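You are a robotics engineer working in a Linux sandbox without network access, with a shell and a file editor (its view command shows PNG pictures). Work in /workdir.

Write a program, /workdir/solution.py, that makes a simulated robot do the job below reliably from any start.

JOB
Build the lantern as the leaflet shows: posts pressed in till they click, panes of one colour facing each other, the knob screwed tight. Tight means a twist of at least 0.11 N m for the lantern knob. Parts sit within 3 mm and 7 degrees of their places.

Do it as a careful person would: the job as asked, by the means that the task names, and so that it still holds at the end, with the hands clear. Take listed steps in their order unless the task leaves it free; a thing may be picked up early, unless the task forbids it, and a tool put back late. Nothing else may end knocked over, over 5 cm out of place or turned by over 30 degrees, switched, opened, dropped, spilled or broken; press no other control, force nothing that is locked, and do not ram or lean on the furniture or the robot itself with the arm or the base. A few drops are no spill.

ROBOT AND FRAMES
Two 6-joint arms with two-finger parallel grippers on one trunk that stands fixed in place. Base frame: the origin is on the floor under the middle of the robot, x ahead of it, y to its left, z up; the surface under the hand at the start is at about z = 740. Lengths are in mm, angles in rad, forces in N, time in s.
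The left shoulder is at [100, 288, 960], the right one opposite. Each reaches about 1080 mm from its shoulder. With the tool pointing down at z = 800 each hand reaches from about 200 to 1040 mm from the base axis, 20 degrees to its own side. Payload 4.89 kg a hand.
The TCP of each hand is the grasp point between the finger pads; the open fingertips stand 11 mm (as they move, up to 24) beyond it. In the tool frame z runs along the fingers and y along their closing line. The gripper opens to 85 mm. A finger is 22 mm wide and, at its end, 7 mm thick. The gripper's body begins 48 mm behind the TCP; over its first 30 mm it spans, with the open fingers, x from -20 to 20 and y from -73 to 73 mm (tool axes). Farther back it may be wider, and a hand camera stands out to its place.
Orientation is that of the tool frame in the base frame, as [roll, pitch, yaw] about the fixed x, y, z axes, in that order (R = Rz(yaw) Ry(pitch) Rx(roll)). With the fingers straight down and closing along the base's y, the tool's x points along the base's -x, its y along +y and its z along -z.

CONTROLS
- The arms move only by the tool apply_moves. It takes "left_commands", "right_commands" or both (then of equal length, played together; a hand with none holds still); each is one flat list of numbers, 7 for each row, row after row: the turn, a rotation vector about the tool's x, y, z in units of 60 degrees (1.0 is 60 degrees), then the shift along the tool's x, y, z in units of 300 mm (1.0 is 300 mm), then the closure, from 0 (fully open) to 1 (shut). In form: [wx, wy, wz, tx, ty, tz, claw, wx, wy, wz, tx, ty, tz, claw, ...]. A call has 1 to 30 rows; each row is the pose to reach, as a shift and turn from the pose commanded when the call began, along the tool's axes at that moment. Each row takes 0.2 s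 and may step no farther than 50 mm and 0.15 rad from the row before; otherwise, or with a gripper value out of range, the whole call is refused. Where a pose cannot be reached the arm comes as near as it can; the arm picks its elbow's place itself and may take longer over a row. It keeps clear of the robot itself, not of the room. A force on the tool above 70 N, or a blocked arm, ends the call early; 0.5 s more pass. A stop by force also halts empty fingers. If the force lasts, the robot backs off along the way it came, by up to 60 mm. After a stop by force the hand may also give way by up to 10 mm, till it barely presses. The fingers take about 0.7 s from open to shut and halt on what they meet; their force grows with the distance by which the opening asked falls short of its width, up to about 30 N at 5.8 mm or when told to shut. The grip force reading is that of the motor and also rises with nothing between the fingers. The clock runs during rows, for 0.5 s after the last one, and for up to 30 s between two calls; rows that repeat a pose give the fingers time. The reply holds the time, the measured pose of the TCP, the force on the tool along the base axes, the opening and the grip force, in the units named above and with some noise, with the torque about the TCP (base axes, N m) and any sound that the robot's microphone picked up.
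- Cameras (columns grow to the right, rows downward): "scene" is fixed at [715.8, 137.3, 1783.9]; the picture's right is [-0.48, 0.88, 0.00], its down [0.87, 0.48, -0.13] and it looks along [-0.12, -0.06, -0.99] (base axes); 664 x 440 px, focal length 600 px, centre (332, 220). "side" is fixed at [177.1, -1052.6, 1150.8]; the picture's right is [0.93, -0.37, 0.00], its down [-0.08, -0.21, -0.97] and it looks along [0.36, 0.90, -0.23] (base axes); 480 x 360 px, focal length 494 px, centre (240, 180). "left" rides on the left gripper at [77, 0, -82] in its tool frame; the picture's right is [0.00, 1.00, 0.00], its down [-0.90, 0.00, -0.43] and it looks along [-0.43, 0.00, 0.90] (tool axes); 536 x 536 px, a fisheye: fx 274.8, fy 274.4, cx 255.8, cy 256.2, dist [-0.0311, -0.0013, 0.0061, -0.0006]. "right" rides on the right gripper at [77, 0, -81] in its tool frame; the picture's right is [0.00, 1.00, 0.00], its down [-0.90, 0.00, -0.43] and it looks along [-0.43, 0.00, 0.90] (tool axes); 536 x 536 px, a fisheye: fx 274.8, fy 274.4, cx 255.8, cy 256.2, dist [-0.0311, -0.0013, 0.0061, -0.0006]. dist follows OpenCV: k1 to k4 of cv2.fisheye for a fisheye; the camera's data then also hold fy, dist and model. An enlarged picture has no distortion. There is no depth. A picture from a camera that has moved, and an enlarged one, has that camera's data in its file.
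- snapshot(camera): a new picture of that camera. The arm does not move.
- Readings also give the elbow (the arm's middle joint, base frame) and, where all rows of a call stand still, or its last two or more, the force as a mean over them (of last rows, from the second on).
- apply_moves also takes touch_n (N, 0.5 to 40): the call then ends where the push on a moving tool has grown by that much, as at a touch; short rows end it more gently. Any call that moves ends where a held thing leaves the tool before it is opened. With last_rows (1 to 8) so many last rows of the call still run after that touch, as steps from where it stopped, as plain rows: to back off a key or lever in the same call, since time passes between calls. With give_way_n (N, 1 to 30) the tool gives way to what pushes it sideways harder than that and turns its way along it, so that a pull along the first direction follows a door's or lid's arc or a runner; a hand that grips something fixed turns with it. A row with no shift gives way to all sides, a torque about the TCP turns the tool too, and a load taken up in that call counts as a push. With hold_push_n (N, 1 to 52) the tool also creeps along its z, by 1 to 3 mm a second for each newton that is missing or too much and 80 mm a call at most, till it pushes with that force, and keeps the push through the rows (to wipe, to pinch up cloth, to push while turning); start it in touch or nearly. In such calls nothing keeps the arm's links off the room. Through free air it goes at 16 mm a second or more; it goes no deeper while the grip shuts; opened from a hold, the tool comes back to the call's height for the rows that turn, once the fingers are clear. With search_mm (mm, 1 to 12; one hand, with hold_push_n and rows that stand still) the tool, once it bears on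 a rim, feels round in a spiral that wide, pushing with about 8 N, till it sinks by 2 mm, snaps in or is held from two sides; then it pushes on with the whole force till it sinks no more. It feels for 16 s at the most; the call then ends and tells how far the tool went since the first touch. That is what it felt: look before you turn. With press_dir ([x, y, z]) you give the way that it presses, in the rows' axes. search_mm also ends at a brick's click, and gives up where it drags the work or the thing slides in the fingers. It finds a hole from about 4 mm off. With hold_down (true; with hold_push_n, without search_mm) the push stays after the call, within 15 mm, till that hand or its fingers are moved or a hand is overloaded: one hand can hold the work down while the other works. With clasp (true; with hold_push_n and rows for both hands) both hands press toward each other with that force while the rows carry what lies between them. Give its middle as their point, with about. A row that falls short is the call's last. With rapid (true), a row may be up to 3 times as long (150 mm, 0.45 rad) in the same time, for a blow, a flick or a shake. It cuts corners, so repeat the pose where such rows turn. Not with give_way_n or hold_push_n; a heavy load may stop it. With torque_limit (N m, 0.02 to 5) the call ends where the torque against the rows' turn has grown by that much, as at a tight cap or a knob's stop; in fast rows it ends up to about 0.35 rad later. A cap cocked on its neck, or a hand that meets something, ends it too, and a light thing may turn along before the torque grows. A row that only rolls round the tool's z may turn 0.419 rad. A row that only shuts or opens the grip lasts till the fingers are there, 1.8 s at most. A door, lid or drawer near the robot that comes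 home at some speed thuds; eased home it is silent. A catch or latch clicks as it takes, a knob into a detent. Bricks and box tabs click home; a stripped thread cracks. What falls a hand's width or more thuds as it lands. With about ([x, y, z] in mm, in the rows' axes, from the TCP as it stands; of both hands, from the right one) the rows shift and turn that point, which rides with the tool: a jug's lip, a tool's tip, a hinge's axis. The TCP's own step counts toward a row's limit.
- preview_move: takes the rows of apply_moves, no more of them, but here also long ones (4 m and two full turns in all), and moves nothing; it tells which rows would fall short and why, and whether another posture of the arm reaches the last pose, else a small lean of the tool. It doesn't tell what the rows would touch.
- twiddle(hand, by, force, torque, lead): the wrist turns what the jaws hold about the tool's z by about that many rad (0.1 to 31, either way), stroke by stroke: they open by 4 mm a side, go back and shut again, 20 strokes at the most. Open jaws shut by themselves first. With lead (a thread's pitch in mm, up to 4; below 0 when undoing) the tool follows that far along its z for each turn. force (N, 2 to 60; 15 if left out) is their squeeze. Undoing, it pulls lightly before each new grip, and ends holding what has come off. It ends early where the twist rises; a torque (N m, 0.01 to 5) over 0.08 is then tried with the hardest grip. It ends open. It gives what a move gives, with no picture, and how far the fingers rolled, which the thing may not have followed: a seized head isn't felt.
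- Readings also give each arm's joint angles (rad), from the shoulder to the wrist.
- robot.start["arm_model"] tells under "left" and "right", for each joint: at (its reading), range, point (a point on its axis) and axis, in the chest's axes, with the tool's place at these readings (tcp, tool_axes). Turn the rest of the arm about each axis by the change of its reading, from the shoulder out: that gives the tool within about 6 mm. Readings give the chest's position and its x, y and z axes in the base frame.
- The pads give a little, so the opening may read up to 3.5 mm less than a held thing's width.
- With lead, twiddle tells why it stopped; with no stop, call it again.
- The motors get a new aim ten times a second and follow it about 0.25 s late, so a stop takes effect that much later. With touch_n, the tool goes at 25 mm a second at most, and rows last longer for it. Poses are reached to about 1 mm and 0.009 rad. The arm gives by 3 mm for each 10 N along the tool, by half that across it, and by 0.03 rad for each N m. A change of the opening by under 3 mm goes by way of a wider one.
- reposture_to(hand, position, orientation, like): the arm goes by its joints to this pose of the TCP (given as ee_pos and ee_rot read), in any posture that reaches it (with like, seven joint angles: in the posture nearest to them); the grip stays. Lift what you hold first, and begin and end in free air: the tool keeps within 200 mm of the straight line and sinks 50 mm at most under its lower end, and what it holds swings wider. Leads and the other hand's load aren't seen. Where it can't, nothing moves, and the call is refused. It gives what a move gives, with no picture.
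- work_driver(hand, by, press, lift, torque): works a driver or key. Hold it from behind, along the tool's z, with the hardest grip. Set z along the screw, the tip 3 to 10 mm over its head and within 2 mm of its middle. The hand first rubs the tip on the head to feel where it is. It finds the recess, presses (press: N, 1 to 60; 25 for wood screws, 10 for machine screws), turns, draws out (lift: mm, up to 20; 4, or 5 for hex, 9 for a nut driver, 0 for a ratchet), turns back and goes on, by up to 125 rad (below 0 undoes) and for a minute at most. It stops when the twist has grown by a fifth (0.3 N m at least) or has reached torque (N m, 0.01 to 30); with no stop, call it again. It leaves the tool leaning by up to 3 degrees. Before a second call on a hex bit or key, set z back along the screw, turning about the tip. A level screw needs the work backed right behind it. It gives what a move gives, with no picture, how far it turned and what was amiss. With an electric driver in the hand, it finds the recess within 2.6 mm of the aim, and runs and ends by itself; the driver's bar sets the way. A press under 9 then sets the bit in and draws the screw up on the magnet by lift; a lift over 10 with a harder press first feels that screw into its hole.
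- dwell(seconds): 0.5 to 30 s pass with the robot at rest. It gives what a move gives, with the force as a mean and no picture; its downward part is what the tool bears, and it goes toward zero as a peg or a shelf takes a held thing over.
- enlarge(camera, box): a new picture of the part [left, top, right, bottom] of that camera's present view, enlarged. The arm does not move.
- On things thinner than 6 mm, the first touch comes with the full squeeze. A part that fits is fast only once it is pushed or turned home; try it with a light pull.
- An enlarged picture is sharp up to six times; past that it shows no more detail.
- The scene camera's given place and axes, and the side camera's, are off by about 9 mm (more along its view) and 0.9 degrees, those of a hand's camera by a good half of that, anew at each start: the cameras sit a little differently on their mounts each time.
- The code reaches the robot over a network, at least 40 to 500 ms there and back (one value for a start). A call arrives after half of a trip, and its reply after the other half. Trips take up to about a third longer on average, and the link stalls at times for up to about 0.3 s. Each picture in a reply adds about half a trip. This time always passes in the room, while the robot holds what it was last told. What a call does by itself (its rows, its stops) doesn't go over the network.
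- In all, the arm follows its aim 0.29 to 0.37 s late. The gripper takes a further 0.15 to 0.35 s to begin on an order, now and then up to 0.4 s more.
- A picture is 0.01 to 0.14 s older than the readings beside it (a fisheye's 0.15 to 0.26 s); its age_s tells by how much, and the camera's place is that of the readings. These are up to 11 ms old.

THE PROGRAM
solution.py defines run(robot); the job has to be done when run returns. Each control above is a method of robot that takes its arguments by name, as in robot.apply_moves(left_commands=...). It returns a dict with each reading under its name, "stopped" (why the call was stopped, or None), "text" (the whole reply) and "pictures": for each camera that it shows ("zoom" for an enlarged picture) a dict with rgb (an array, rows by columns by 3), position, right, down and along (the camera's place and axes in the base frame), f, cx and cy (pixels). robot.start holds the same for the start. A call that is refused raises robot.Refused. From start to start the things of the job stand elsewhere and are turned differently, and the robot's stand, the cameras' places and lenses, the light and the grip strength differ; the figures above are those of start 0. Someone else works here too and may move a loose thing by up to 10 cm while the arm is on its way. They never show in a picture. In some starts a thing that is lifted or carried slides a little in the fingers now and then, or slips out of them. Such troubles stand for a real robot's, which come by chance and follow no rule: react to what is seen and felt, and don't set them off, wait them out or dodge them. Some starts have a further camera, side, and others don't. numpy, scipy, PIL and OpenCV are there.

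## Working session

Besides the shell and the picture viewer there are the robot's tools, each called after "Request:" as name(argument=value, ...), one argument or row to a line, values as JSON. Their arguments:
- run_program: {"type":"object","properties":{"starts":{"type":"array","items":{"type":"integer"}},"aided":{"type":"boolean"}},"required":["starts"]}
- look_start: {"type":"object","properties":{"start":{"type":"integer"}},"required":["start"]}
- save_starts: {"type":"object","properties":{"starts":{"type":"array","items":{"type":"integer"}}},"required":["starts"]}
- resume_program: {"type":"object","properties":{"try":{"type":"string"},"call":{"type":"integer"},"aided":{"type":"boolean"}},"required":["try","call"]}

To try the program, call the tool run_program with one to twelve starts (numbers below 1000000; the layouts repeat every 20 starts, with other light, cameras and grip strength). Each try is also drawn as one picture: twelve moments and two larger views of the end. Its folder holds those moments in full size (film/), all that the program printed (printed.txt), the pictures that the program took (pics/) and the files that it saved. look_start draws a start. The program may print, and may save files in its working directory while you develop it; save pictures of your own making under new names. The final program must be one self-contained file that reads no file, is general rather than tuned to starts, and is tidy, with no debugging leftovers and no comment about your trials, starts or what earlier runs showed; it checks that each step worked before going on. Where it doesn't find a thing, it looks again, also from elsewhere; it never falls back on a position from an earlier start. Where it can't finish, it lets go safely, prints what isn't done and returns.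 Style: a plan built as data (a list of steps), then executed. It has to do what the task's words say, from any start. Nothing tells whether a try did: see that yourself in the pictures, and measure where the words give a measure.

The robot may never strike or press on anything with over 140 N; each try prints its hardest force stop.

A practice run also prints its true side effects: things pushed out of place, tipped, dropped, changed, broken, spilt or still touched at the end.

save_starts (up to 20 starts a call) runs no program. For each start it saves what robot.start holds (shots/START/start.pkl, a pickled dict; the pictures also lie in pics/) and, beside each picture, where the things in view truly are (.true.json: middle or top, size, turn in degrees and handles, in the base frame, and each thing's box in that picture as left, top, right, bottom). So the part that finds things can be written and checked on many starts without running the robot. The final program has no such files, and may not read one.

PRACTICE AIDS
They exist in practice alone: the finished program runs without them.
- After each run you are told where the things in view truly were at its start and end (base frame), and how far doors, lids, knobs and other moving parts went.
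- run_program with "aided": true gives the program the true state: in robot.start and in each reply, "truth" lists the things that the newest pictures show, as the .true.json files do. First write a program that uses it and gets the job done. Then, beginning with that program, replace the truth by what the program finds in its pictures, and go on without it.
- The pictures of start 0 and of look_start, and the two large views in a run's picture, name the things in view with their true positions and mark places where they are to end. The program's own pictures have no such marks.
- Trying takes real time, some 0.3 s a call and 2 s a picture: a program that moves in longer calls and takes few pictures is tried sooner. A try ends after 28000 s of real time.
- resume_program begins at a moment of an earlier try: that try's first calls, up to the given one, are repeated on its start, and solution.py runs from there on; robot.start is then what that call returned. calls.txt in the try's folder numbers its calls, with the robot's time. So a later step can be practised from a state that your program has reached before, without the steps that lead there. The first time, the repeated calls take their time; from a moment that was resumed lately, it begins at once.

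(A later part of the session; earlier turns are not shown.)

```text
dish up 19.1 [ 805.1   68.9 1001.4] w 50.1 F [-0.2 -0.6 -1.1] 
     held dish up candle dish [-0.9  0.1 20.4] tilt 0 dyaw -45.0
dish carried 20.6 [ 666.9   34.6 1000.1] w 50.1 F [-0.7 -0.7 -1.3] 
     held dish carried candle dish [-0.2  0.4 20.1] tilt 0 dyaw -44.9
     held over lantern base [-0.6 -0.2 48.8] tilt 0 dyaw 0.2
     held over candle dish [-0.7 -0.1 20.8] tilt 0 dyaw -44.8
dish down (want 794.0) 26.6 [668.3  35.8 794.3] w 50.1 F [ 0.6 -0.6  1.1] ['stopped in row 3 (left hand): the force on the tool changed by as much as was asked; the commanded pose now li']
     held dish down (want 794.0) lantern base [ 0.4 -0.8 39.3] tilt 0 dyaw 0.2
     held dish down (want 794.0) candle dish [-0.7  0.1 20.3] tilt 0 dyaw -44.8
dish open 29.6 [667.9  35.7 999.9] w 62.4 F [0.8 0.2 0.1] 
candle grip 37.8 [516.  171.1 786.9] w 39.8 F [ 0.  -0.3  0.3] 
     held candle grip beeswax candle [ 1.  -0.1 17.9] tilt 0 dyaw -25.2
     held lift beeswax candle [ 0.5 -0.9 34.3] tilt 2 dyaw -27.2
candle up 40.8 [ 514.9  171.4 1001.7] w 39.8 F [0.3 0.  0.2] 
     held candle up beeswax candle [-0.2 -0.4 33.7] tilt 2 dyaw -27.2
candle carried 42.7 [667.6  34.4 999.4] w 39.5 F [ 0.   0.  -1.5] 
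     held candle carried beeswax candle [-0.3 -0.4 34.4] tilt 2 dyaw -31.1
     held over candle dish [ 0.2 -1.4 61.4] tilt 0 dyaw 44.9
     held over beeswax candle [ 0.  -0.4 34.4] tilt 2 dyaw -31.1
candle down (want 817.0) 45.5 [668.5  35.4 834.2] w 39.5 F [-0.3 -0.7  0.7] ['stopped in row 3 (left hand): the force on the tool changed by as much as was asked; the commanded pose now li']
     held candle down (want 817.0) candle dish [ 0.7 -1.3 60.2] tilt 0 dyaw 44.9
     held candle down (want 817.0) beeswax candle [ 0.6 -0.3 34.2] tilt 2 dyaw -31.1
candle again 46.6 [667.7  35.3 834. ] w 39.5 F [ 0.4 -0.4  1.8] ['stopped in row 3 (left hand): the force on the tool changed by as much as was asked; the commanded pose now li']
     held candle again candle dish [ 0.2 -1.5 60. ] tilt 0 dyaw 44.9
     held candle again beeswax candle [-0.1 -0.5 34. ] tilt 2 dyaw -31.1
GAVE UP

start 3: the program ran to its end; ended at 60 s after 39 calls; force stops 0; side effects: lantern candle is still touched; picture: runs/007_start3/film.png
truly, at the start (base frame, mm): lantern base middle [729.0, 74.0, 755.0], turned 25.0 degrees; candle dish middle [564.0, 122.0, 748.0], turned -12.0 degrees; beeswax candle middle [484.0, 169.0, 769.0], turned 112.0 degrees; orange pane middle [597.0, 326.0, 794.0], turned -54.0 degrees; orange pane middle [672.0, 380.0, 794.0], turned -54.0 degrees; green pane middle [634.0, 353.0, 794.0], turned -54.0 degrees; green pane middle [709.0, 406.0, 794.0], turned -54.0 degrees; lantern frame middle [669.0, -185.0, 746.0], turned 98.0 degrees; lantern hood middle [496.0, -24.0, 769.0], turned -15.0 degrees; lantern post middle [599.0, 234.0, 806.0], turned -90.0 degrees; lantern post middle [645.0, 234.0, 806.0], turned -90.0 degrees; lantern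 post middle [691.0, 234.0, 806.0], turned -90.0 degrees; lantern post middle [737.0, 234.0, 806.0], turned -90.0 degrees; lantern knob middle [497.0, -178.0, 754.0], turned 142.0 degrees; pane holder middle [653.0, 366.0, 752.0], turned 36.0 degrees; carousel vane middle [538.0, -323.0, 763.0], turned 90.0 degrees
truly, at the end (base frame, mm): lantern base middle [729.0, 74.0, 755.0], turned 25.0 degrees; candle dish middle [729.0, 74.0, 774.0], turned 13.0 degrees; beeswax candle middle [727.0, 74.0, 811.0], turned 137.0 degrees; orange pane middle [597.0, 326.0, 794.0], turned -54.0 degrees; orange pane middle [672.0, 380.0, 794.0], turned -54.0 degrees; green pane middle [634.0, 353.0, 794.0], turned -54.0 degrees; green pane middle [709.0, 406.0, 794.0], turned -54.0 degrees; lantern frame middle [669.0, -185.0, 746.0], turned 98.0 degrees; lantern hood middle [496.0, -24.0, 769.0], turned -15.0 degrees; lantern post middle [599.0, 234.0, 806.0], turned -90.0 degrees; lantern post middle [645.0, 234.0, 806.0], turned -90.0 degrees; lantern post middle [691.0, 234.0, 806.0], turned -90.0 degrees; lantern post middle [737.0, 234.0, 806.0], turned -90.0 degrees; lantern knob middle [497.0, -178.0, 754.0], turned 142.0 degrees; post holder middle [668.0, 234.0, 748.0], turned 0.0 degrees; lantern leaflet middle [947.0, 25.0, 873.0], turned -93.0 degrees
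candle dish [-1.2 -0.3 21.2] tilt 0 dyaw -12.0
     held lift candle dish [-1.3 -0.4 21.5] tilt 0 dyaw -12.0
dish up 19.3 [ 564.4  120.6 1001.2] w 49.3 F [-0.2 -1.1 -1.5] 
     held dish up candle dish [-1.6 -0.6 21.2] tilt 0 dyaw -12.0
dish carried 21.1 [ 729.2   70.  1000.2] w 49.3 F [ 0.5 -0.2 -1.2] 
     held dish carried candle dish [-0.8 -0.4 21.2] tilt 0 dyaw -11.9
     held over lantern base [-0.4 -1.2 49.8] tilt 0 dyaw 0.1
     held over candle dish [-1.6 -0.7 20.8] tilt 0 dyaw -11.9
dish down (want 794.0) 28.3 [729.1  74.5 797.1] w 49.3 F [-2.3 -0.6  0.3] ['stopped in row 3 (left hand): the force on the tool changed by as much as was asked; the commanded pose now li']
     held dish down (want 794.0) lantern base [ 0.1 -0.5 42.1] tilt 0 dyaw 0.1
     held dish down (want 794.0) candle dish [-1.1  0.  21.1] tilt 4 dyaw -11.9
dish again 29.8 [729.2  74.6 797. ] w 49.3 F [-0.5 -0.3  0.6] ['stopped in row 2 (left hand): the force on the tool changed by as much as was asked; the commanded pose now li']
     held dish again lantern base [ 0.3 -0.5 42. ] tilt 0 dyaw 0.1
     held dish again candle dish [-1.  0. 21.] tilt 4 dyaw -11.9
dish open 33.5 [731.4  77.5 997.4] w 62.7 F [ 0.7 -0.5  1.1] 
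candle grip 46.0 [484.5 169.1 785.8] w 40.3 F [ 0.4 -0.8 -0.1] 
     held candle grip beeswax candle [ 0.5 -0.1 16.8] tilt 0 dyaw 22.1
     held lift beeswax candle [ 0.8 -0.1 16.6] tilt 0 dyaw 22.1
candle up 49.4 [ 484.4  166.6 1000.3] w 40.3 F [ 0.1 -0.1 -0.9] 
     held candle up beeswax candle [ 1.4 -0.6 16.3] tilt 0 dyaw 22.0
candle carried 51.6 [731.3  73.1 999.7] w 40.3 F [ 0.2  0.4 -0.7] 
     held candle carried beeswax candle [ 1.2  0.4 16.7] tilt 1 dyaw 22.0
     held over candle dish [-2.9 -0.3 57.4] tilt 4 dyaw -12.0
     held over beeswax candle [ 0.3 -0.  16.4] tilt 0 dyaw 22.0
candle down (want 817.0) 58.5 [727.6  74.2 827.4] w 40.3 F [1.7 0.2 0.3] ['stopped in row 3 (left hand): the force on the tool changed by as much as was asked; the commanded pose now li']
     held candle down (want 817.0) candle dish [-2.6 -0.2 51.4] tilt 4 dyaw -12.0
     held candle down (want 817.0) beeswax candle [ 0.6  0.1 16.4] tilt 0 dyaw 22.0
candle again 59.8 [727.6  74.3 826.8] w 40.3 F [ 0.4 -0.1  1.8] ['stopped in row 3 (left hand): the force on the tool changed by as much as was asked; the commanded pose now li']
     held candle again candle dish [-1.2 -0.8 52.8] tilt 0 dyaw -12.0
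     held candle again beeswax candle [ 0.6  0.  15.8] tilt 3 dyaw 22.0
GAVE UP

start 4: the program ran to its end; ended at 78 s after 51 calls; force stops 0; side effects: lantern post is still touched; picture: runs/007_start4/film.png
truly, at the start (base frame, mm): lantern base middle [690.0, -14.0, 755.0], turned 24.0 degrees; candle dish middle [462.0, 166.0, 748.0], turned -145.0 degrees; beeswax candle middle [445.0, -170.0, 769.0], turned 143.0 degrees; orange pane middle [566.0, 220.0, 794.0], turned -53.0 degrees; orange pane middle [640.0, 276.0, 794.0], turned -53.0 degrees; green pane middle [603.0, 248.0, 794.0], turned -53.0 degrees; green pane middle [677.0, 303.0, 794.0], turned -53.0 degrees; lantern frame middle [719.0, -234.0, 746.0], turned 85.0 degrees; lantern hood middle [561.0, -196.0, 769.0], turned 53.0 degrees; lantern post middle [549.0, 125.0, 806.0], turned -90.0 degrees; lantern post middle [595.0, 125.0, 806.0], turned -90.0 degrees; lantern post middle [641.0, 125.0, 806.0], turned -90.0 degrees; lantern post middle [687.0, 125.0, 806.0], turned -90.0 degrees; lantern knob middle [466.0, 50.0, 754.0], turned -153.0 degrees; pane holder middle [621.0, 262.0, 752.0], turned 37.0 degrees; carousel vane middle [584.0, -423.0, 763.0], turned 90.0 degrees
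truly, at the end (base frame, mm): lantern base middle [690.0, -14.0, 756.0], turned 24.0 degrees; candle dish middle [690.0, -14.0, 774.0], turned -121.0 degrees; beeswax candle middle [689.0, -14.0, 800.0], turned 168.0 degrees; orange pane middle [566.0, 220.0, 794.0], turned -53.0 degrees; orange pane middle [640.0, 276.0, 794.0], turned -53.0 degrees; green pane middle [603.0, 248.0, 794.0], turned -53.0 degrees; green pane middle [677.0, 303.0, 794.0], turned -53.0 degrees; lantern frame middle [719.0, -234.0, 746.0], turned 85.0 degrees; lantern hood middle [561.0, -196.0, 769.0], turned 53.0 degrees; lantern post middle [753.0, -38.0, 816.0], turned -66.0 degrees; lantern post middle [595.0, 125.0, 806.0], turned -90.0 degrees; lantern post middle [641.0, 125.0, 806.0], turned -90.0 degrees; lantern post middle [687.0, 125.0, 806.0], turned -90.0 degrees; lantern knob middle [466.0, 50.0, 754.0], turned -153.0 degrees; lantern leaflet middle [930.0, 58.0, 873.0], turned -89.0 degrees; post holder middle [618.0, 125.0, 748.0], turned 0.0 degrees
tilt 0 dyaw 0.2
     held dish down (want 794.0) candle dish [-0.6  0.1 19.9] tilt 2 dyaw 34.2
dish open 24.6 [691.9 -17.4 999.9] w 62.5 F [ 0.   1.3 -1. ] 
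     MOVED dish open 24.6 candle dish [691.0, -14.0, 777.0] -> [690.0, -14.0, 774.0] -122.0 -121.0 tilt 0 hand [691.9 -17.4 999.9]
candle grip 39.7 [ 444.5 -169.7  786. ] w 39.5 F [0.3 0.6 0.3] 
     held candle grip beeswax candle [-0.5 -0.3 17. ] tilt 0 dyaw -37.0
     held lift beeswax candle [-0.4 -0.4 16.8] tilt 0 dyaw -37.0
candle up 42.9 [ 443.9 -172.3  996.9] w 39.5 F [ 0.1 -0.6  0.2] 
     held candle up beeswax candle [-1.1  0.3 16.9] tilt 0 dyaw -37.0
candle carried 45.1 [689.6 -15.2 999.7] w 39.5 F [-0.5  0.3 -0.6] 
     held candle carried beeswax candle [-0.5  0.  16.7] tilt 0 dyaw -37.0
     held over candle dish [ 0.1  0.2 58.8] tilt 0 dyaw 35.0
     held over beeswax candle [-0.9 -0.2 16.8] tilt 0 dyaw -37.0
candle down (want 817.0) 50.7 [688.6 -13.9 816. ] w 39.5 F [-0.2 -0.7  0.7] ['stopped in row 4 (right hand): the force on the tool changed by as much as was asked; the commanded pose now l']
     held candle down (want 817.0) lantern base [-1.1 -0.6 61. ] tilt 0 dyaw 0.0
     held candle down (want 817.0) candle dish [-1.2 -0.6 42. ] tilt 0 dyaw 35.0
     held candle down (want 817.0) beeswax candle [-0.7  0.7 17. ] tilt 0 dyaw -37.0
candle open 53.8 [ 689.   -11.4 1000.4] w 55.2 F [-0.1  0.7 -0.5] 
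post grip 68.4 [548.9 124.7 845.4] w 16.0 F [ 0.2 -0.6 -0.3] 
     held post grip lantern post [-0.2  0.4 38.4] tilt 0 dyaw 0.1
     held post grip lantern post [-46.2   0.4  39.3] tilt 0 dyaw 0.1
     held lift lantern post [ 0.4  0.6 58.7] tilt 1 dyaw 0.1
post up 71.2 [ 552.1  125.1 1000.2] w 16.0 F [ 0.5 -0.1 -0.5] 
     held post up lantern post [-0.  -0.  59.2] tilt 1 dyaw 0.1
post carried 73.2 [ 755.4  -39.7 1002. ] w 16.0 F [-0.3  0.1 -1.6] 
     held post carried lantern post [ 0.4 -0.1 59. ] tilt 1 dyaw 0.1
     held over lantern post [ 0.5  0.4 57. ] tilt 0 dyaw 0.1
post down (want 854.0) 76.1 [754.  -38.5 873. ] w 16.0 F [-3.4  1.5  0.6] ['stopped in row 3 (left hand): the force on the tool changed by as much as was asked; the commanded pose now li']
     held post down (want 854.0) lantern post [ 0.7  0.8 57. ] tilt 0 dyaw 0.1
post again 77.5 [753.9 -38.5 873. ] w 16.0 F [-2.1  1.6  1.1] ['stopped in row 4 (left hand): the force on the tool changed by as much as was asked; the commanded pose now li']
     held post again lantern post [ 0.6  0.8 57. ] tilt 0 dyaw 0.1
GAVE UP

start 5: the program ran to its end; ended at 96 s after 67 calls; force stops 0; side effects: lantern post is still touched; picture: runs/007_start5/film.png
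truly, at the start (base frame, mm): lantern base middle [627.0, 36.0, 755.0], turned 56.0 degrees; candle dish middle [385.0, 124.0, 748.0], turned -89.0 degrees; beeswax candle middle [407.0, -282.0, 769.0], turned -101.0 degrees; orange pane middle [383.0, 317.0, 794.0], turned -90.0 degrees; orange pane middle [475.0, 318.0, 794.0], turned -90.0 degrees; green pane middle [429.0, 318.0, 794.0], turned -90.0 degrees; green pane middle [521.0, 318.0, 794.0], turned -90.0 degrees; lantern frame middle [632.0, -232.0, 746.0], turned 87.0 degrees; lantern hood middle [476.0, -128.0, 769.0], turned -121.0 degrees; lantern post middle [551.0, 201.0, 806.0], turned -97.0 degrees; lantern post middle [597.0, 195.0, 806.0], turned -97.0 degrees; lantern post middle [643.0, 190.0, 806.0], turned -97.0 degrees; lantern post middle [688.0, 184.0, 806.0], turned -97.0 degrees; lantern knob middle [575.0, -99.0, 754.0], turned -33.0 degrees; pane holder middle [452.0, 318.0, 752.0], turned 0.0 degrees; lantern leaflet middle [876.0, -28.0, 873.0], turned -90.0 degrees
truly, at the end (base frame, mm): lantern base middle [627.0, 36.0, 755.0], turned 55.0 degrees; candle dish middle [627.0, 36.0, 774.0], turned -124.0 degrees; beeswax candle middle [627.0, 36.0, 799.0], turned -136.0 degrees; orange pane middle [383.0, 317.0, 794.0], turned -90.0 degrees; orange pane middle [475.0, 318.0, 794.0], turned -90.0 degrees; green pane middle [429.0, 318.0, 794.0], turned -90.0 degrees; green pane middle [521.0, 318.0, 794.0], turned -90.0 degrees; lantern frame middle [632.0, -232.0, 746.0], turned 87.0 degrees; lantern hood middle [476.0, -128.0, 769.0], turned -121.0 degrees; lantern post middle [639.0, -31.0, 816.0], turned -124.0 degrees; lantern post middle [560.0, 24.0, 816.0], turned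 -125.0 degrees; lantern post middle [643.0, 190.0, 806.0], turned -97.0 degrees; lantern post middle [688.0, 185.0, 806.0], turned -97.0 degrees; lantern knob middle [575.0, -99.0, 754.0], turned -33.0 degrees; post holder middle [620.0, 193.0, 748.0], turned -7.0 degrees; carousel vane middle [486.0, -373.0, 763.0], turned 90.0 degrees
5.3] tilt 0 dyaw -11.0
candle carried 44.7 [626.6  36.3 998.1] w 39.1 F [1.1 0.3 0. ] 
     held candle carried beeswax candle [-0.5 -0.  15.1] tilt 0 dyaw -11.3
     held over candle dish [-0.2  0.3 56.2] tilt 0 dyaw 1.2
     held over beeswax candle [-0.2  0.2 15.2] tilt 0 dyaw -10.8
candle down (want 817.0) 50.0 [626.9  36.  814.3] w 39.1 F [-0.8 -0.1  0.9] ['stopped in row 4 (right hand): the force on the tool changed by as much as was asked; the commanded pose now l']
     held candle down (want 817.0) lantern base [-0.1  0.2 59.3] tilt 0 dyaw 0.2
     held candle down (want 817.0) candle dish [-0.1  0.1 40.3] tilt 0 dyaw 1.2
     held candle down (want 817.0) beeswax candle [-0.1  0.1 15.3] tilt 0 dyaw -10.8
candle open 53.1 [ 627.1   35.2 1000.4] w 54.8 F [-0.3  0.2 -0.4] 
post grip 64.2 [552.7 201.8 847. ] w 16.1 F [ 0.  -1.1  0.2] 
     held post grip lantern post [ 1.8  0.  40. ] tilt 0 dyaw 0.3
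     held post grip lantern post [-44.6  -0.1  41. ] tilt 0 dyaw 0.3
     held lift lantern post [ 1.1 -0.5 40.2] tilt 0 dyaw 0.3
post up 67.0 [ 552.9  201.5 1003.7] w 16.1 F [ 0.3 -0.3  0.2] 
     held post up lantern post [ 1.   0.3 40.7] tilt 0 dyaw 0.3
post carried 69.9 [ 641.6  -31.6 1005.4] w 16.1 F [-0.1  0.2 -0.9] 
     held post carried lantern post [ 1.   0.3 40.4] tilt 0 dyaw -0.1
     held over lantern post [ 1.   0.  40.7] tilt 0 dyaw -0.1
post down (want 854.0) 74.8 [640.  -31.7 856.3] w 16.1 F [1.8 0.5 3.9] ['heard: snap']
     held post down (want 854.0) lantern post [ 1.3 -0.  40.3] tilt 0 dyaw 0.0
post open 77.7 [ 641.2  -31.6 1004.4] w 33.9 F [-0.9 -0.1 -0.4] 
post grip 86.8 [596.4 194.8 848.5] w 15.9 F [-0.1  0.4  0.3] 
     held post grip lantern post [-0.5  0.2 41.5] tilt 0 dyaw -0.2
     held post grip lantern post [-46.8   0.7  42.6] tilt 0 dyaw -0.2
     held lift lantern post [-0.7  0.1 42.1] tilt 0 dyaw -0.2
post up 89.5 [ 600.2  196.7 1003.7] w 15.9 F [-1.  -0.1 -1.3] 
     held post up lantern post [ 0.   0.3 41.7] tilt 0 dyaw 0.3
post carried 91.0 [ 561.7   23.2 1001.8] w 15.9 F [-0.4 -0.5 -0.8] 
     held post carried lantern post [-0.5 -0.1 41.8] tilt 0 dyaw 0.1
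     held over lantern post [-0.3  0.2 42.3] tilt 0 dyaw 0.2
post down (want 854.0) 95.0 [559.7  24.  857.5] w 15.9 F [-3.6 -1.6  7.3] ['heard: snap']
     held post down (want 854.0) lantern post [-0.4  0.2 41.5] tilt 0 dyaw 0.3
post again 96.0 [559.7  24.  857.5] w 15.9 F [-3.3 -2.2  7.2] 
     held post again lantern post [-0.4  0.2 41.5] tilt 0 dyaw 0.3
GAVE UP

start 6: the program ran to its end; ended at 98 s after 70 calls; force stops 0; side effects: lantern post is still touched; picture: runs/007_start6/film.png
truly, at the start (base frame, mm): lantern base middle [654.0, -55.0, 755.0], turned -177.0 degrees; candle dish middle [595.0, -212.0, 748.0], turned -81.0 degrees; beeswax candle middle [380.0, 206.0, 769.0], turned -133.0 degrees; orange pane middle [515.0, 229.0, 794.0], turned -87.0 degrees; orange pane middle [607.0, 234.0, 794.0], turned -87.0 degrees; green pane middle [561.0, 232.0, 794.0], turned -87.0 degrees; green pane middle [652.0, 237.0, 794.0], turned -87.0 degrees; lantern frame middle [496.0, -28.0, 746.0], turned -172.0 degrees; lantern hood middle [455.0, -202.0, 769.0], turned 118.0 degrees; lantern post middle [403.0, 108.0, 806.0], turned -80.0 degrees; lantern post middle [448.0, 116.0, 806.0], turned -80.0 degrees; lantern post middle [494.0, 123.0, 806.0], turned -80.0 degrees; lantern post middle [539.0, 131.0, 806.0], turned -80.0 degrees; lantern knob middle [341.0, -281.0, 754.0], turned -68.0 degrees; pane holder middle [584.0, 233.0, 752.0], turned 3.0 degrees; post holder middle [471.0, 119.0, 748.0], turned 10.0 degrees
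truly, at the end (base frame, mm): lantern base middle [652.0, -56.0, 757.0], turned -177.0 degrees; candle dish middle [652.0, -56.0, 775.0], turned -78.0 degrees; beeswax candle middle [653.0, -55.0, 801.0], turned -129.0 degrees; orange pane middle [515.0, 229.0, 794.0], turned -87.0 degrees; orange pane middle [607.0, 234.0, 794.0], turned -87.0 degrees; green pane middle [561.0, 232.0, 794.0], turned -87.0 degrees; green pane middle [652.0, 237.0, 794.0], turned -87.0 degrees; lantern frame middle [496.0, -28.0, 746.0], turned -172.0 degrees; lantern hood middle [455.0, -202.0, 769.0], turned 118.0 degrees; lantern post middle [703.0, -102.0, 816.0], turned -87.0 degrees; lantern post middle [608.0, -107.0, 818.0], turned -87.0 degrees; lantern post middle [494.0, 123.0, 806.0], turned -80.0 degrees; lantern post middle [539.0, 131.0, 806.0], turned -80.0 degrees; lantern knob middle [341.0, -281.0, 754.0], turned -68.0 degrees; lantern leaflet middle [861.0, -133.0, 873.0], turned -90.0 degrees; carousel vane middle [486.0, -423.0, 763.0], turned 90.0 degrees
d candle down (want 817.0) candle dish [ 0.4 -0.1 42.8] tilt 0 dyaw 9.1
     held candle down (want 817.0) beeswax candle [ 0.4 -0.1 17.8] tilt 0 dyaw -42.9
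candle open 53.9 [653.2 -51.3 999.5] w 55.6 F [-0.2  0.3 -0.4] 
post grip 63.9 [402.9 106.4 845.8] w 16.2 F [-1.   0.1  0.1] 
     held post grip lantern post [-0.3  0.6 38.8] tilt 0 dyaw -0.0
     held post grip lantern post [-46.    0.7  39.7] tilt 0 dyaw -0.0
     held lift lantern post [-0.7  0.1 39.4] tilt 0 dyaw -0.0
post up 66.5 [ 400.9  107.5 1004.6] w 16.2 F [ 0.7  0.3 -0.5] 
     held post up lantern post [-0.3  0.5 39.6] tilt 0 dyaw -0.0
post carried 69.2 [ 704.6 -101.5 1000.4] w 16.2 F [0. 0. 0.] 
     held post carried lantern post [-0.4  0.5 39.4] tilt 0 dyaw -0.1
     held over lantern post [-0.4  0.2 39.8] tilt 0 dyaw -0.2
post down (want 854.0) 75.0 [ 703.5 -100.5  854.9] w 16.2 F [-1.   0.9  5.2] ['heard: snap']
     held post down (want 854.0) lantern post [-0.5  0.5 38.9] tilt 0 dyaw -0.2
post open 78.4 [ 702.7  -99.7 1000.5] w 34.1 F [ 0.2 -0.5  0.2] 
post grip 87.7 [448.  114.4 846.2] w 16.2 F [-0.4  0.6 -0.1] 
     held post grip lantern post [-1.2  0.4 39.2] tilt 0 dyaw 0.2
     held post grip lantern post [-46.9   0.7  40.1] tilt 0 dyaw 0.2
     held lift lantern post [-0.4  0.5 39.8] tilt 0 dyaw 0.2
post up 90.4 [ 448.2  115.  1002.5] w 16.2 F [-0.2 -0.9 -0.8] 
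     held post up lantern post [-0.9 -0.3 40.5] tilt 0 dyaw -0.2
post carried 92.5 [ 609.1 -104.3 1002.2] w 16.2 F [-0.2  0.8 -0.8] 
     held post carried lantern post [-0.9  0.3 40.2] tilt 0 dyaw -0.2
     held over lantern post [-1.   0.3 39.6] tilt 0 dyaw -0.2
post down (want 854.0) 96.5 [ 608.7 -105.2  859.9] w 16.2 F [-0.7  0.1 -5.2] ['heard: snap', 'stopped in row 4 (left hand): the force on the tool changed by as much as was asked; the commanded pose now li']
     MOVED post down (want 854.0) 96.5 lantern base [654.0, -55.0, 755.0] -> [652.0, -56.0, 758.0] -177.0 -177.0 tilt 2 hand [ 608.7 -105.2  859.9]
     MOVED post down (want 854.0) 96.5 candle dish [654.0, -54.0, 774.0] -> [653.0, -55.0, 776.0] -78.0 -78.0 tilt 2 hand [ 608.7 -105.2  859.9]
     MOVED post down (want 854.0) 96.5 beeswax candle [654.0, -54.0, 799.0] -> [654.0, -55.0, 802.0] -130.0 -130.0 tilt 2 hand [ 608.7 -105.2  859.9]
     held post down (want 854.0) lantern post [ 0.3 -0.5 39.9] tilt 2 dyaw -0.2
post again 97.6 [ 607.3 -106.7  857.5] w 16.2 F [-7.4 -0.3  6. ] 
     held post again lantern post [-0.6 -0.4 39.5] tilt 1 dyaw -0.3
GAVE UP

start 7: the program ran to its end; ended at 475 s after 226 calls; force stops 0; side effects: none; picture: runs/007_start7/film.png
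truly, at the start (base frame, mm): lantern base middle [339.0, 250.0, 755.0], turned 96.0 degrees; candle dish middle [530.0, -56.0, 748.0], turned 59.0 degrees; beeswax candle middle [374.0, -62.0, 769.0], turned -47.0 degrees; orange pane middle [476.0, 218.0, 794.0], turned -80.0 degrees; orange pane middle [566.0, 235.0, 794.0], turned -80.0 degrees; green pane middle [521.0, 227.0, 794.0], turned -80.0 degrees; green pane middle [611.0, 243.0, 794.0], turned -80.0 degrees; lantern frame middle [617.0, -223.0, 746.0], turned 166.0 degrees; lantern hood middle [367.0, -174.0, 769.0], turned -61.0 degrees; lantern post middle [505.0, 70.0, 806.0], turned -74.0 degrees; lantern post middle [549.0, 83.0, 806.0], turned -74.0 degrees; lantern post middle [593.0, 96.0, 806.0], turned -74.0 degrees; lantern post middle [637.0, 109.0, 806.0], turned -74.0 degrees; lantern knob middle [477.0, -248.0, 754.0], turned 29.0 degrees; post holder middle [571.0, 90.0, 748.0], turned 16.0 degrees; lantern leaflet middle [831.0, -8.0, 873.0], turned -89.0 degrees
truly, at the end (base frame, mm): lantern base middle [338.0, 249.0, 755.0], turned 94.0 degrees; candle dish middle [339.0, 249.0, 774.0], turned 62.0 degrees; beeswax candle middle [339.0, 250.0, 799.0], turned -43.0 degrees; orange pane middle [342.0, 201.0, 815.0], turned 5.0 degrees; orange pane middle [334.0, 298.0, 815.0], turned 4.0 degrees; green pane middle [386.0, 253.0, 815.0], turned -85.0 degrees; green pane middle [291.0, 245.0, 815.0], turned -86.0 degrees; lantern frame middle [338.0, 249.0, 873.0], turned -176.0 degrees; lantern hood middle [338.0, 249.0, 900.0], turned -85.0 degrees; lantern post middle [390.0, 205.0, 816.0], turned -86.0 degrees; lantern post middle [294.0, 198.0, 816.0], turned -86.0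 degrees; lantern post middle [382.0, 301.0, 816.0], turned -86.0 degrees; lantern post middle [287.0, 293.0, 816.0], turned -86.0 degrees; lantern knob middle [338.0, 249.0, 933.0], turned 39.0 degrees; pane holder middle [542.0, 231.0, 752.0], turned 10.0 degrees; post holder middle [571.0, 89.0, 748.0], turned 17.0 degrees
ried 305.1 [ 334.7  250.6 1023. ] w 26.8 F [ 0.3  0.5 -0.4] 
     held knob carried lantern knob [-0.3  0.3 21. ] tilt 1 dyaw 29.8
     held over lantern knob [ 0.3 -0.2 20.7] tilt 1 dyaw 29.9
knob down (want 949.5) 309.3 [338.3 250.5 960.4] w 26.8 F [-0.5  1.   0.6] ['stopped in row 4 (right hand): the force on the tool changed by as much as was asked; the commanded pose now l']
     held knob down (want 949.5) lantern hood [ 0.4  0.6 60.4] tilt 0 dyaw -0.2
     held knob down (want 949.5) lantern knob [ 0.3  0.5 21.4] tilt 0 dyaw 29.8
knob again 310.3 [338.2 250.5 960.3] w 26.8 F [-0.6 -0.5  1.6] ['stopped in row 3 (right hand): the force on the tool changed by as much as was asked; the commanded pose now l']
     held knob again lantern hood [ 0.4  0.5 60.3] tilt 0 dyaw -0.1
     held knob again lantern knob [ 0.2  0.5 21.3] tilt 0 dyaw 29.9
twiddle 374.3 [338.2 249.8 959.3] w 39.6 F [ 0.7  0.6 -1. ] ['fingers rolled: 17.453', 'strokes: 7']
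     MOVED twiddle 374.3 lantern knob [338.0, 251.0, 939.0] -> [338.0, 250.0, 937.0] 37.0 118.0 tilt 0 hand [338.2 249.8 959.3]
[ 0.03 -0.01  0.03]
twiddle 436.4 [338.2 249.3 958.3] w 39.6 F [-0.7  0.4  0.5] ['fingers rolled: 15.708', 'strokes: 6']
     MOVED twiddle 436.4 lantern knob [338.0, 250.0, 937.0] -> [338.0, 250.0, 934.0] 118.0 -59.0 tilt 0 hand [338.2 249.3 958.3]
[-0.03  0.    0.01]
twiddle 472.2 [338.4 249.7 958.1] w 39.6 F [ 0.6 -0.1 -0.3] ['fingers rolled: 4.555', 'strokes: 4', 'stopped: the twist at the wrist rose to the torque asked for']
     MOVED twiddle 472.2 orange pane [344.0, 202.0, 815.0] -> [342.0, 201.0, 815.0] 7.0 5.0 tilt 0 hand [338.4 249.7 958.1]
     MOVED twiddle 472.2 green pane [385.0, 255.0, 815.0] -> [386.0, 253.0, 815.0] -83.0 -85.0 tilt 0 hand [338.4 249.7 958.1]
     MOVED twiddle 472.2 green pane [291.0, 243.0, 815.0] -> [291.0, 245.0, 815.0] -83.0 -86.0 tilt 0 hand [338.4 249.7 958.1]
     MOVED twiddle 472.2 lantern post [392.0, 208.0, 816.0] -> [390.0, 205.0, 816.0] -83.0 -86.0 tilt 0 hand [338.4 249.7 958.1]
     MOVED twiddle 472.2 lantern post [296.0, 196.0, 816.0] -> [294.0, 198.0, 816.0] -83.0 -86.0 tilt 0 hand [338.4 249.7 958.1]
     MOVED twiddle 472.2 lantern post [380.0, 303.0, 816.0] -> [382.0, 301.0, 816.0] -83.0 -86.0 tilt 0 hand [338.4 249.7 958.1]
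     MOVED twiddle 472.2 lantern post [285.0, 291.0, 816.0] -> [287.0, 293.0, 816.0] -83.0 -86.0 tilt 0 hand [338.4 249.7 958.1]
[ 0.02  0.02 -0.02]
knob open 474.5 [ 340.   249.4 1049.1] w 50.5 F [ 0.9  0.2 -0.8]

start 8: the program ran to its end; ended at 353 s after 197 calls; force stops 0; side effects: lantern hood is still touched; picture: runs/007_start8/film.png
truly, at the start (base frame, mm): lantern base middle [633.0, 23.0, 755.0], turned 103.0 degrees; candle dish middle [590.0, -157.0, 748.0], turned 99.0 degrees; beeswax candle middle [767.0, 122.0, 769.0], turned 135.0 degrees; orange pane middle [527.0, 274.0, 794.0], turned -85.0 degrees; orange pane middle [619.0, 282.0, 794.0], turned -85.0 degrees; green pane middle [573.0, 278.0, 794.0], turned -85.0 degrees; green pane middle [665.0, 286.0, 794.0], turned -85.0 degrees; lantern frame middle [730.0, -187.0, 746.0], turned 147.0 degrees; lantern hood middle [487.0, -43.0, 769.0], turned -12.0 degrees; lantern post middle [556.0, 175.0, 806.0], turned -99.0 degrees; lantern post middle [601.0, 168.0, 806.0], turned -99.0 degrees; lantern post middle [647.0, 161.0, 806.0], turned -99.0 degrees; lantern post middle [692.0, 154.0, 806.0], turned -99.0 degrees; lantern knob middle [467.0, -247.0, 754.0], turned 10.0 degrees; pane holder middle [596.0, 280.0, 752.0], turned 5.0 degrees; carousel vane middle [538.0, -373.0, 763.0], turned 90.0 degrees
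truly, at the end (base frame, mm): lantern base middle [633.0, 23.0, 755.0], turned 103.0 degrees; candle dish middle [633.0, 23.0, 774.0], turned 113.0 degrees; beeswax candle middle [633.0, 23.0, 799.0], turned 149.0 degrees; orange pane middle [644.0, -24.0, 815.0], turned 13.0 degrees; orange pane middle [622.0, 70.0, 815.0], turned 13.0 degrees; green pane middle [680.0, 34.0, 815.0], turned -77.0 degrees; green pane middle [586.0, 12.0, 815.0], turned -77.0 degrees; lantern frame middle [633.0, 23.0, 873.0], turned -167.0 degrees; lantern hood middle [633.0, 23.0, 907.0], turned 17.0 degrees; lantern post middle [691.0, -13.0, 816.0], turned -76.0 degrees; lantern post middle [597.0, -34.0, 816.0], turned -76.0 degrees; lantern post middle [669.0, 81.0, 816.0], turned -77.0 degrees; lantern post middle [576.0, 59.0, 816.0], turned -77.0 degrees; lantern knob middle [467.0, -247.0, 754.0], turned 10.0 degrees; post holder middle [624.0, 165.0, 748.0], turned -9.0 degrees; pane holder middle [596.0, 280.0, 752.0], turned 5.0 degrees
nd): the force on the tool changed by as much as was asked; the commanded pose now l']
     held pane down (want 854.0) green pane [-0.3 -0.3 39.8] tilt 0 dyaw -0.1
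     held pane down (want 854.0) lantern post [-47.6  -0.   38.9] tilt 0 dyaw 0.9
     held pane down (want 854.0) lantern post [47.7  0.5 38.7] tilt 0 dyaw -0.1
pane open 295.7 [587.7  12.9 999.5] w 14.9 F [ 1.1  0.3 -0.2] 
frame grip 311.0 [ 704.  -227.2  765.4] w 33.9 F [ 0.2 -0.6  0.1] 
     held frame grip lantern frame [ 0.2 47.9 18.3] tilt 0 dyaw 0.1
     held lift lantern frame [ 0.1 48.1 19.2] tilt 0 dyaw 0.1
frame up 314.8 [ 702.  -225.3 1000.7] w 33.9 F [ 0.  -0.7 -1. ] 
     held frame up lantern frame [ 0.3 48.  18.5] tilt 0 dyaw 0.1
frame carried 317.1 [ 641.3  -22.2 1001.2] w 33.9 F [-0.1  0.3 -0.9] 
     held frame carried lantern frame [ 0.5 48.5 19.4] tilt 0 dyaw 0.2
     held over lantern frame [ 0.7 48.2 19.2] tilt 0 dyaw 0.1
frame down (want 890.5) 324.1 [643.6 -23.6 891.6] w 33.9 F [-0.3  0.   0.6] ['stopped in row 4 (right hand): the force on the tool changed by as much as was asked; the commanded pose now l']
     held frame down (want 890.5) lantern frame [-0.  47.8 18.6] tilt 0 dyaw 0.1
frame open 327.5 [ 643.1  -23.9 1000. ] w 50.6 F [ 0.3 -0.5 -0.2] 
hood grip 340.3 [486.8 -42.7 791.6] w 32.1 F [0.2 0.9 0.4] 
     held hood grip lantern hood [-0.3 -0.2 22.6] tilt 0 dyaw 0.0
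     held lift lantern hood [-0.3  0.2 22.4] tilt 0 dyaw 0.0
hood up 344.0 [488.4 -45.  999.1] w 32.1 F [ 0.6  0.  -0.9] 
     held hood up lantern hood [ 0.3 -0.1 25.1] tilt 0 dyaw 5.0
hood carried 345.9 [632.9  21.9 999.5] w 32.1 F [ 0.4 -0.4 -1.6] 
     held hood carried lantern hood [-0.2  0.  25.5] tilt 0 dyaw 4.9
     held over lantern frame [ 0.2 -0.  63. ] tilt 0 dyaw 0.0
     held over lantern hood [ 0.1  0.1 25. ] tilt 0 dyaw 5.0
hood down (want 923.0) 350.9 [633.3  23.  932.1] w 32.1 F [-0.1  0.5  1.5] ['stopped in row 4 (right hand): the force on the tool changed by as much as was asked; the commanded pose now l']
     held hood down (want 923.0) lantern frame [ 0.5  0.1 59.1] tilt 0 dyaw 0.0
     held hood down (want 923.0) lantern hood [ 0.4  0.1 25.1] tilt 0 dyaw 5.0
hood again 352.4 [633.3  23.1 931.6] w 32.1 F [-0.4 -0.2  0.7] ['stopped in row 3 (right hand): the force on the tool changed by as much as was asked; the commanded pose now l']
     held hood again lantern frame [ 0.7 -0.1 58.6] tilt 0 dyaw 0.4
     held hood again lantern hood [ 0.5 -0.  24.6] tilt 0 dyaw 4.4
GAVE UP

start 9: the program ran to its end; ended at 193 s after 136 calls; force stops 0; side effects: lantern pane is still touched; picture: runs/007_start9/film.png
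truly, at the start (base frame, mm): lantern base middle [511.0, 41.0, 755.0], turned -81.0 degrees; candle dish middle [693.0, 220.0, 748.0], turned 28.0 degrees; beeswax candle middle [454.0, -193.0, 769.0], turned 118.0 degrees; orange pane middle [421.0, 316.0, 794.0], turned -86.0 degrees; orange pane middle [513.0, 322.0, 794.0], turned -86.0 degrees; green pane middle [467.0, 319.0, 794.0], turned -86.0 degrees; green pane middle [559.0, 325.0, 794.0], turned -86.0 degrees; lantern frame middle [603.0, -191.0, 746.0], turned 119.0 degrees; lantern hood middle [665.0, 109.0, 769.0], turned -75.0 degrees; lantern post middle [373.0, 157.0, 806.0], turned -88.0 degrees; lantern post middle [419.0, 158.0, 806.0], turned -88.0 degrees; lantern post middle [465.0, 159.0, 806.0], turned -88.0 degrees; lantern post middle [511.0, 161.0, 806.0], turned -88.0 degrees; lantern knob middle [682.0, 13.0, 754.0], turned -74.0 degrees; pane holder middle [490.0, 321.0, 752.0], turned 4.0 degrees; post holder middle [442.0, 159.0, 748.0], turned 2.0 degrees
truly, at the end (base frame, mm): lantern base middle [511.0, 41.0, 755.0], turned -81.0 degrees; candle dish middle [510.0, 41.0, 774.0], turned 36.0 degrees; beeswax candle middle [509.0, 41.0, 799.0], turned 127.0 degrees; orange pane middle [519.0, -6.0, 815.0], turned 9.0 degrees; orange pane middle [503.0, 88.0, 815.0], turned 9.0 degrees; green pane middle [467.0, 319.0, 794.0], turned -86.0 degrees; green pane middle [558.0, 325.0, 794.0], turned -86.0 degrees; lantern frame middle [603.0, -191.0, 746.0], turned 119.0 degrees; lantern hood middle [665.0, 109.0, 769.0], turned -75.0 degrees; lantern post middle [566.0, 1.0, 816.0], turned -82.0 degrees; lantern post middle [471.0, -14.0, 816.0], turned -81.0 degrees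; lantern post middle [551.0, 96.0, 816.0], turned -81.0 degrees; lantern post middle [456.0, 81.0, 816.0], turned -81.0 degrees; lantern knob middle [682.0, 13.0, 754.0], turned -74.0 degrees; post holder middle [442.0, 161.0, 748.0], turned 1.0 degrees; pane holder middle [490.0, 321.0, 752.0], turned 4.0 degrees
antern post [-0.4 -0.2 39.3] tilt 0 dyaw 0.1
post down (want 854.0) 138.0 [456.3  81.  855.2] w 15.7 F [-2.9  2.8  8.5] ['heard: snap']
     held post down (want 854.0) lantern post [ 0.2 -0.1 39.2] tilt 0 dyaw 0.1
post open 141.2 [ 455.    81.6 1000. ] w 34.0 F [-0.1  0.7 -0.5] 
pane grip 151.3 [421.2 316.5 833.9] w 2.9 F [-0.1  0.   1. ] 
     held pane grip orange pane [-0.4 -0.3 39.9] tilt 0 dyaw 0.1
     held pane grip green pane [-0.5 45.8 40. ] tilt 0 dyaw 0.1
     held lift orange pane [-0.3 -0.2 39.6] tilt 0 dyaw 0.1
pane up 154.2 [ 420.4  316.5 1000.5] w 2.9 F [ 1.1 -0.2  0.4] 
     held pane up orange pane [-0.4 -0.5 39.5] tilt 0 dyaw 0.1
pane carried 157.3 [ 516.2   -8.4 1000.7] w 2.9 F [ 0.8 -0.5 -0.3] 
     held pane carried orange pane [-0.7  0.2 39.7] tilt 0 dyaw -0.2
     held over orange pane [ 0.1  0.3 39.6] tilt 0 dyaw -0.1
pane down (want 854.0) 166.5 [518.4  -6.  854.8] w 2.9 F [-0.3 -0.3 -0.1] ['stopped in row 22 (left hand): the force on the tool changed by as much as was asked; the commanded pose now l']
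     held pane down (want 854.0) orange pane [-0.5 -0.1 39.8] tilt 0 dyaw 0.0
     held pane down (want 854.0) lantern post [-48.   -0.5  38.9] tilt 0 dyaw -1.0
     held pane down (want 854.0) lantern post [48.1 -0.5 38.7] tilt 0 dyaw 0.0
pane open 169.4 [520.3  -6.4 999.6] w 14.9 F [-0.2  0.5  0.1] 
pane grip 178.3 [513.  322.1 831.8] w 2.9 F [0.4 0.1 0.2] 
     held pane grip orange pane [ 0.1  0.1 37.8] tilt 0 dyaw 0.0
     held pane grip green pane [  0.2 -46.   38. ] tilt 0 dyaw 0.0
     held pane grip green pane [-0.1 46.2 37.6] tilt 0 dyaw 0.0
     held lift orange pane [ 0.6 -0.  37. ] tilt 0 dyaw 0.0
pane up 181.2 [513.5 323.3 997.7] w 2.9 F [-0.2  0.1 -1. ] 
     held pane up orange pane [ 0.5  0.6 37.7] tilt 0 dyaw -0.0
pane carried 184.3 [503.9  88.  999.2] w 2.9 F [ 0.1  0.6 -0.4] 
     held pane carried orange pane [-0.2 -0.3 46.2] tilt 0 dyaw -0.2
     held over orange pane [-0.2 -0.7 45.8] tilt 0 dyaw -0.1
pane down (want 854.0) 191.4 [503.5  88.2 860.8] w 2.9 F [-0.2  1.1  0.5] ['stopped in row 22 (left hand): the force on the tool changed by as much as was asked; the commanded pose now l']
     held pane down (want 854.0) orange pane [ 0.4 -0.1 45.8] tilt 0 dyaw 0.0
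pane again 192.5 [503.5  88.2 860.8] w 2.9 F [-0.7  0.4  2.3] ['stopped in row 2 (left hand): the force on the tool changed by as much as was asked; the commanded pose now li']
     held pane again orange pane [ 0.4 -0.1 45.8] tilt 0 dyaw 0.0
GAVE UP

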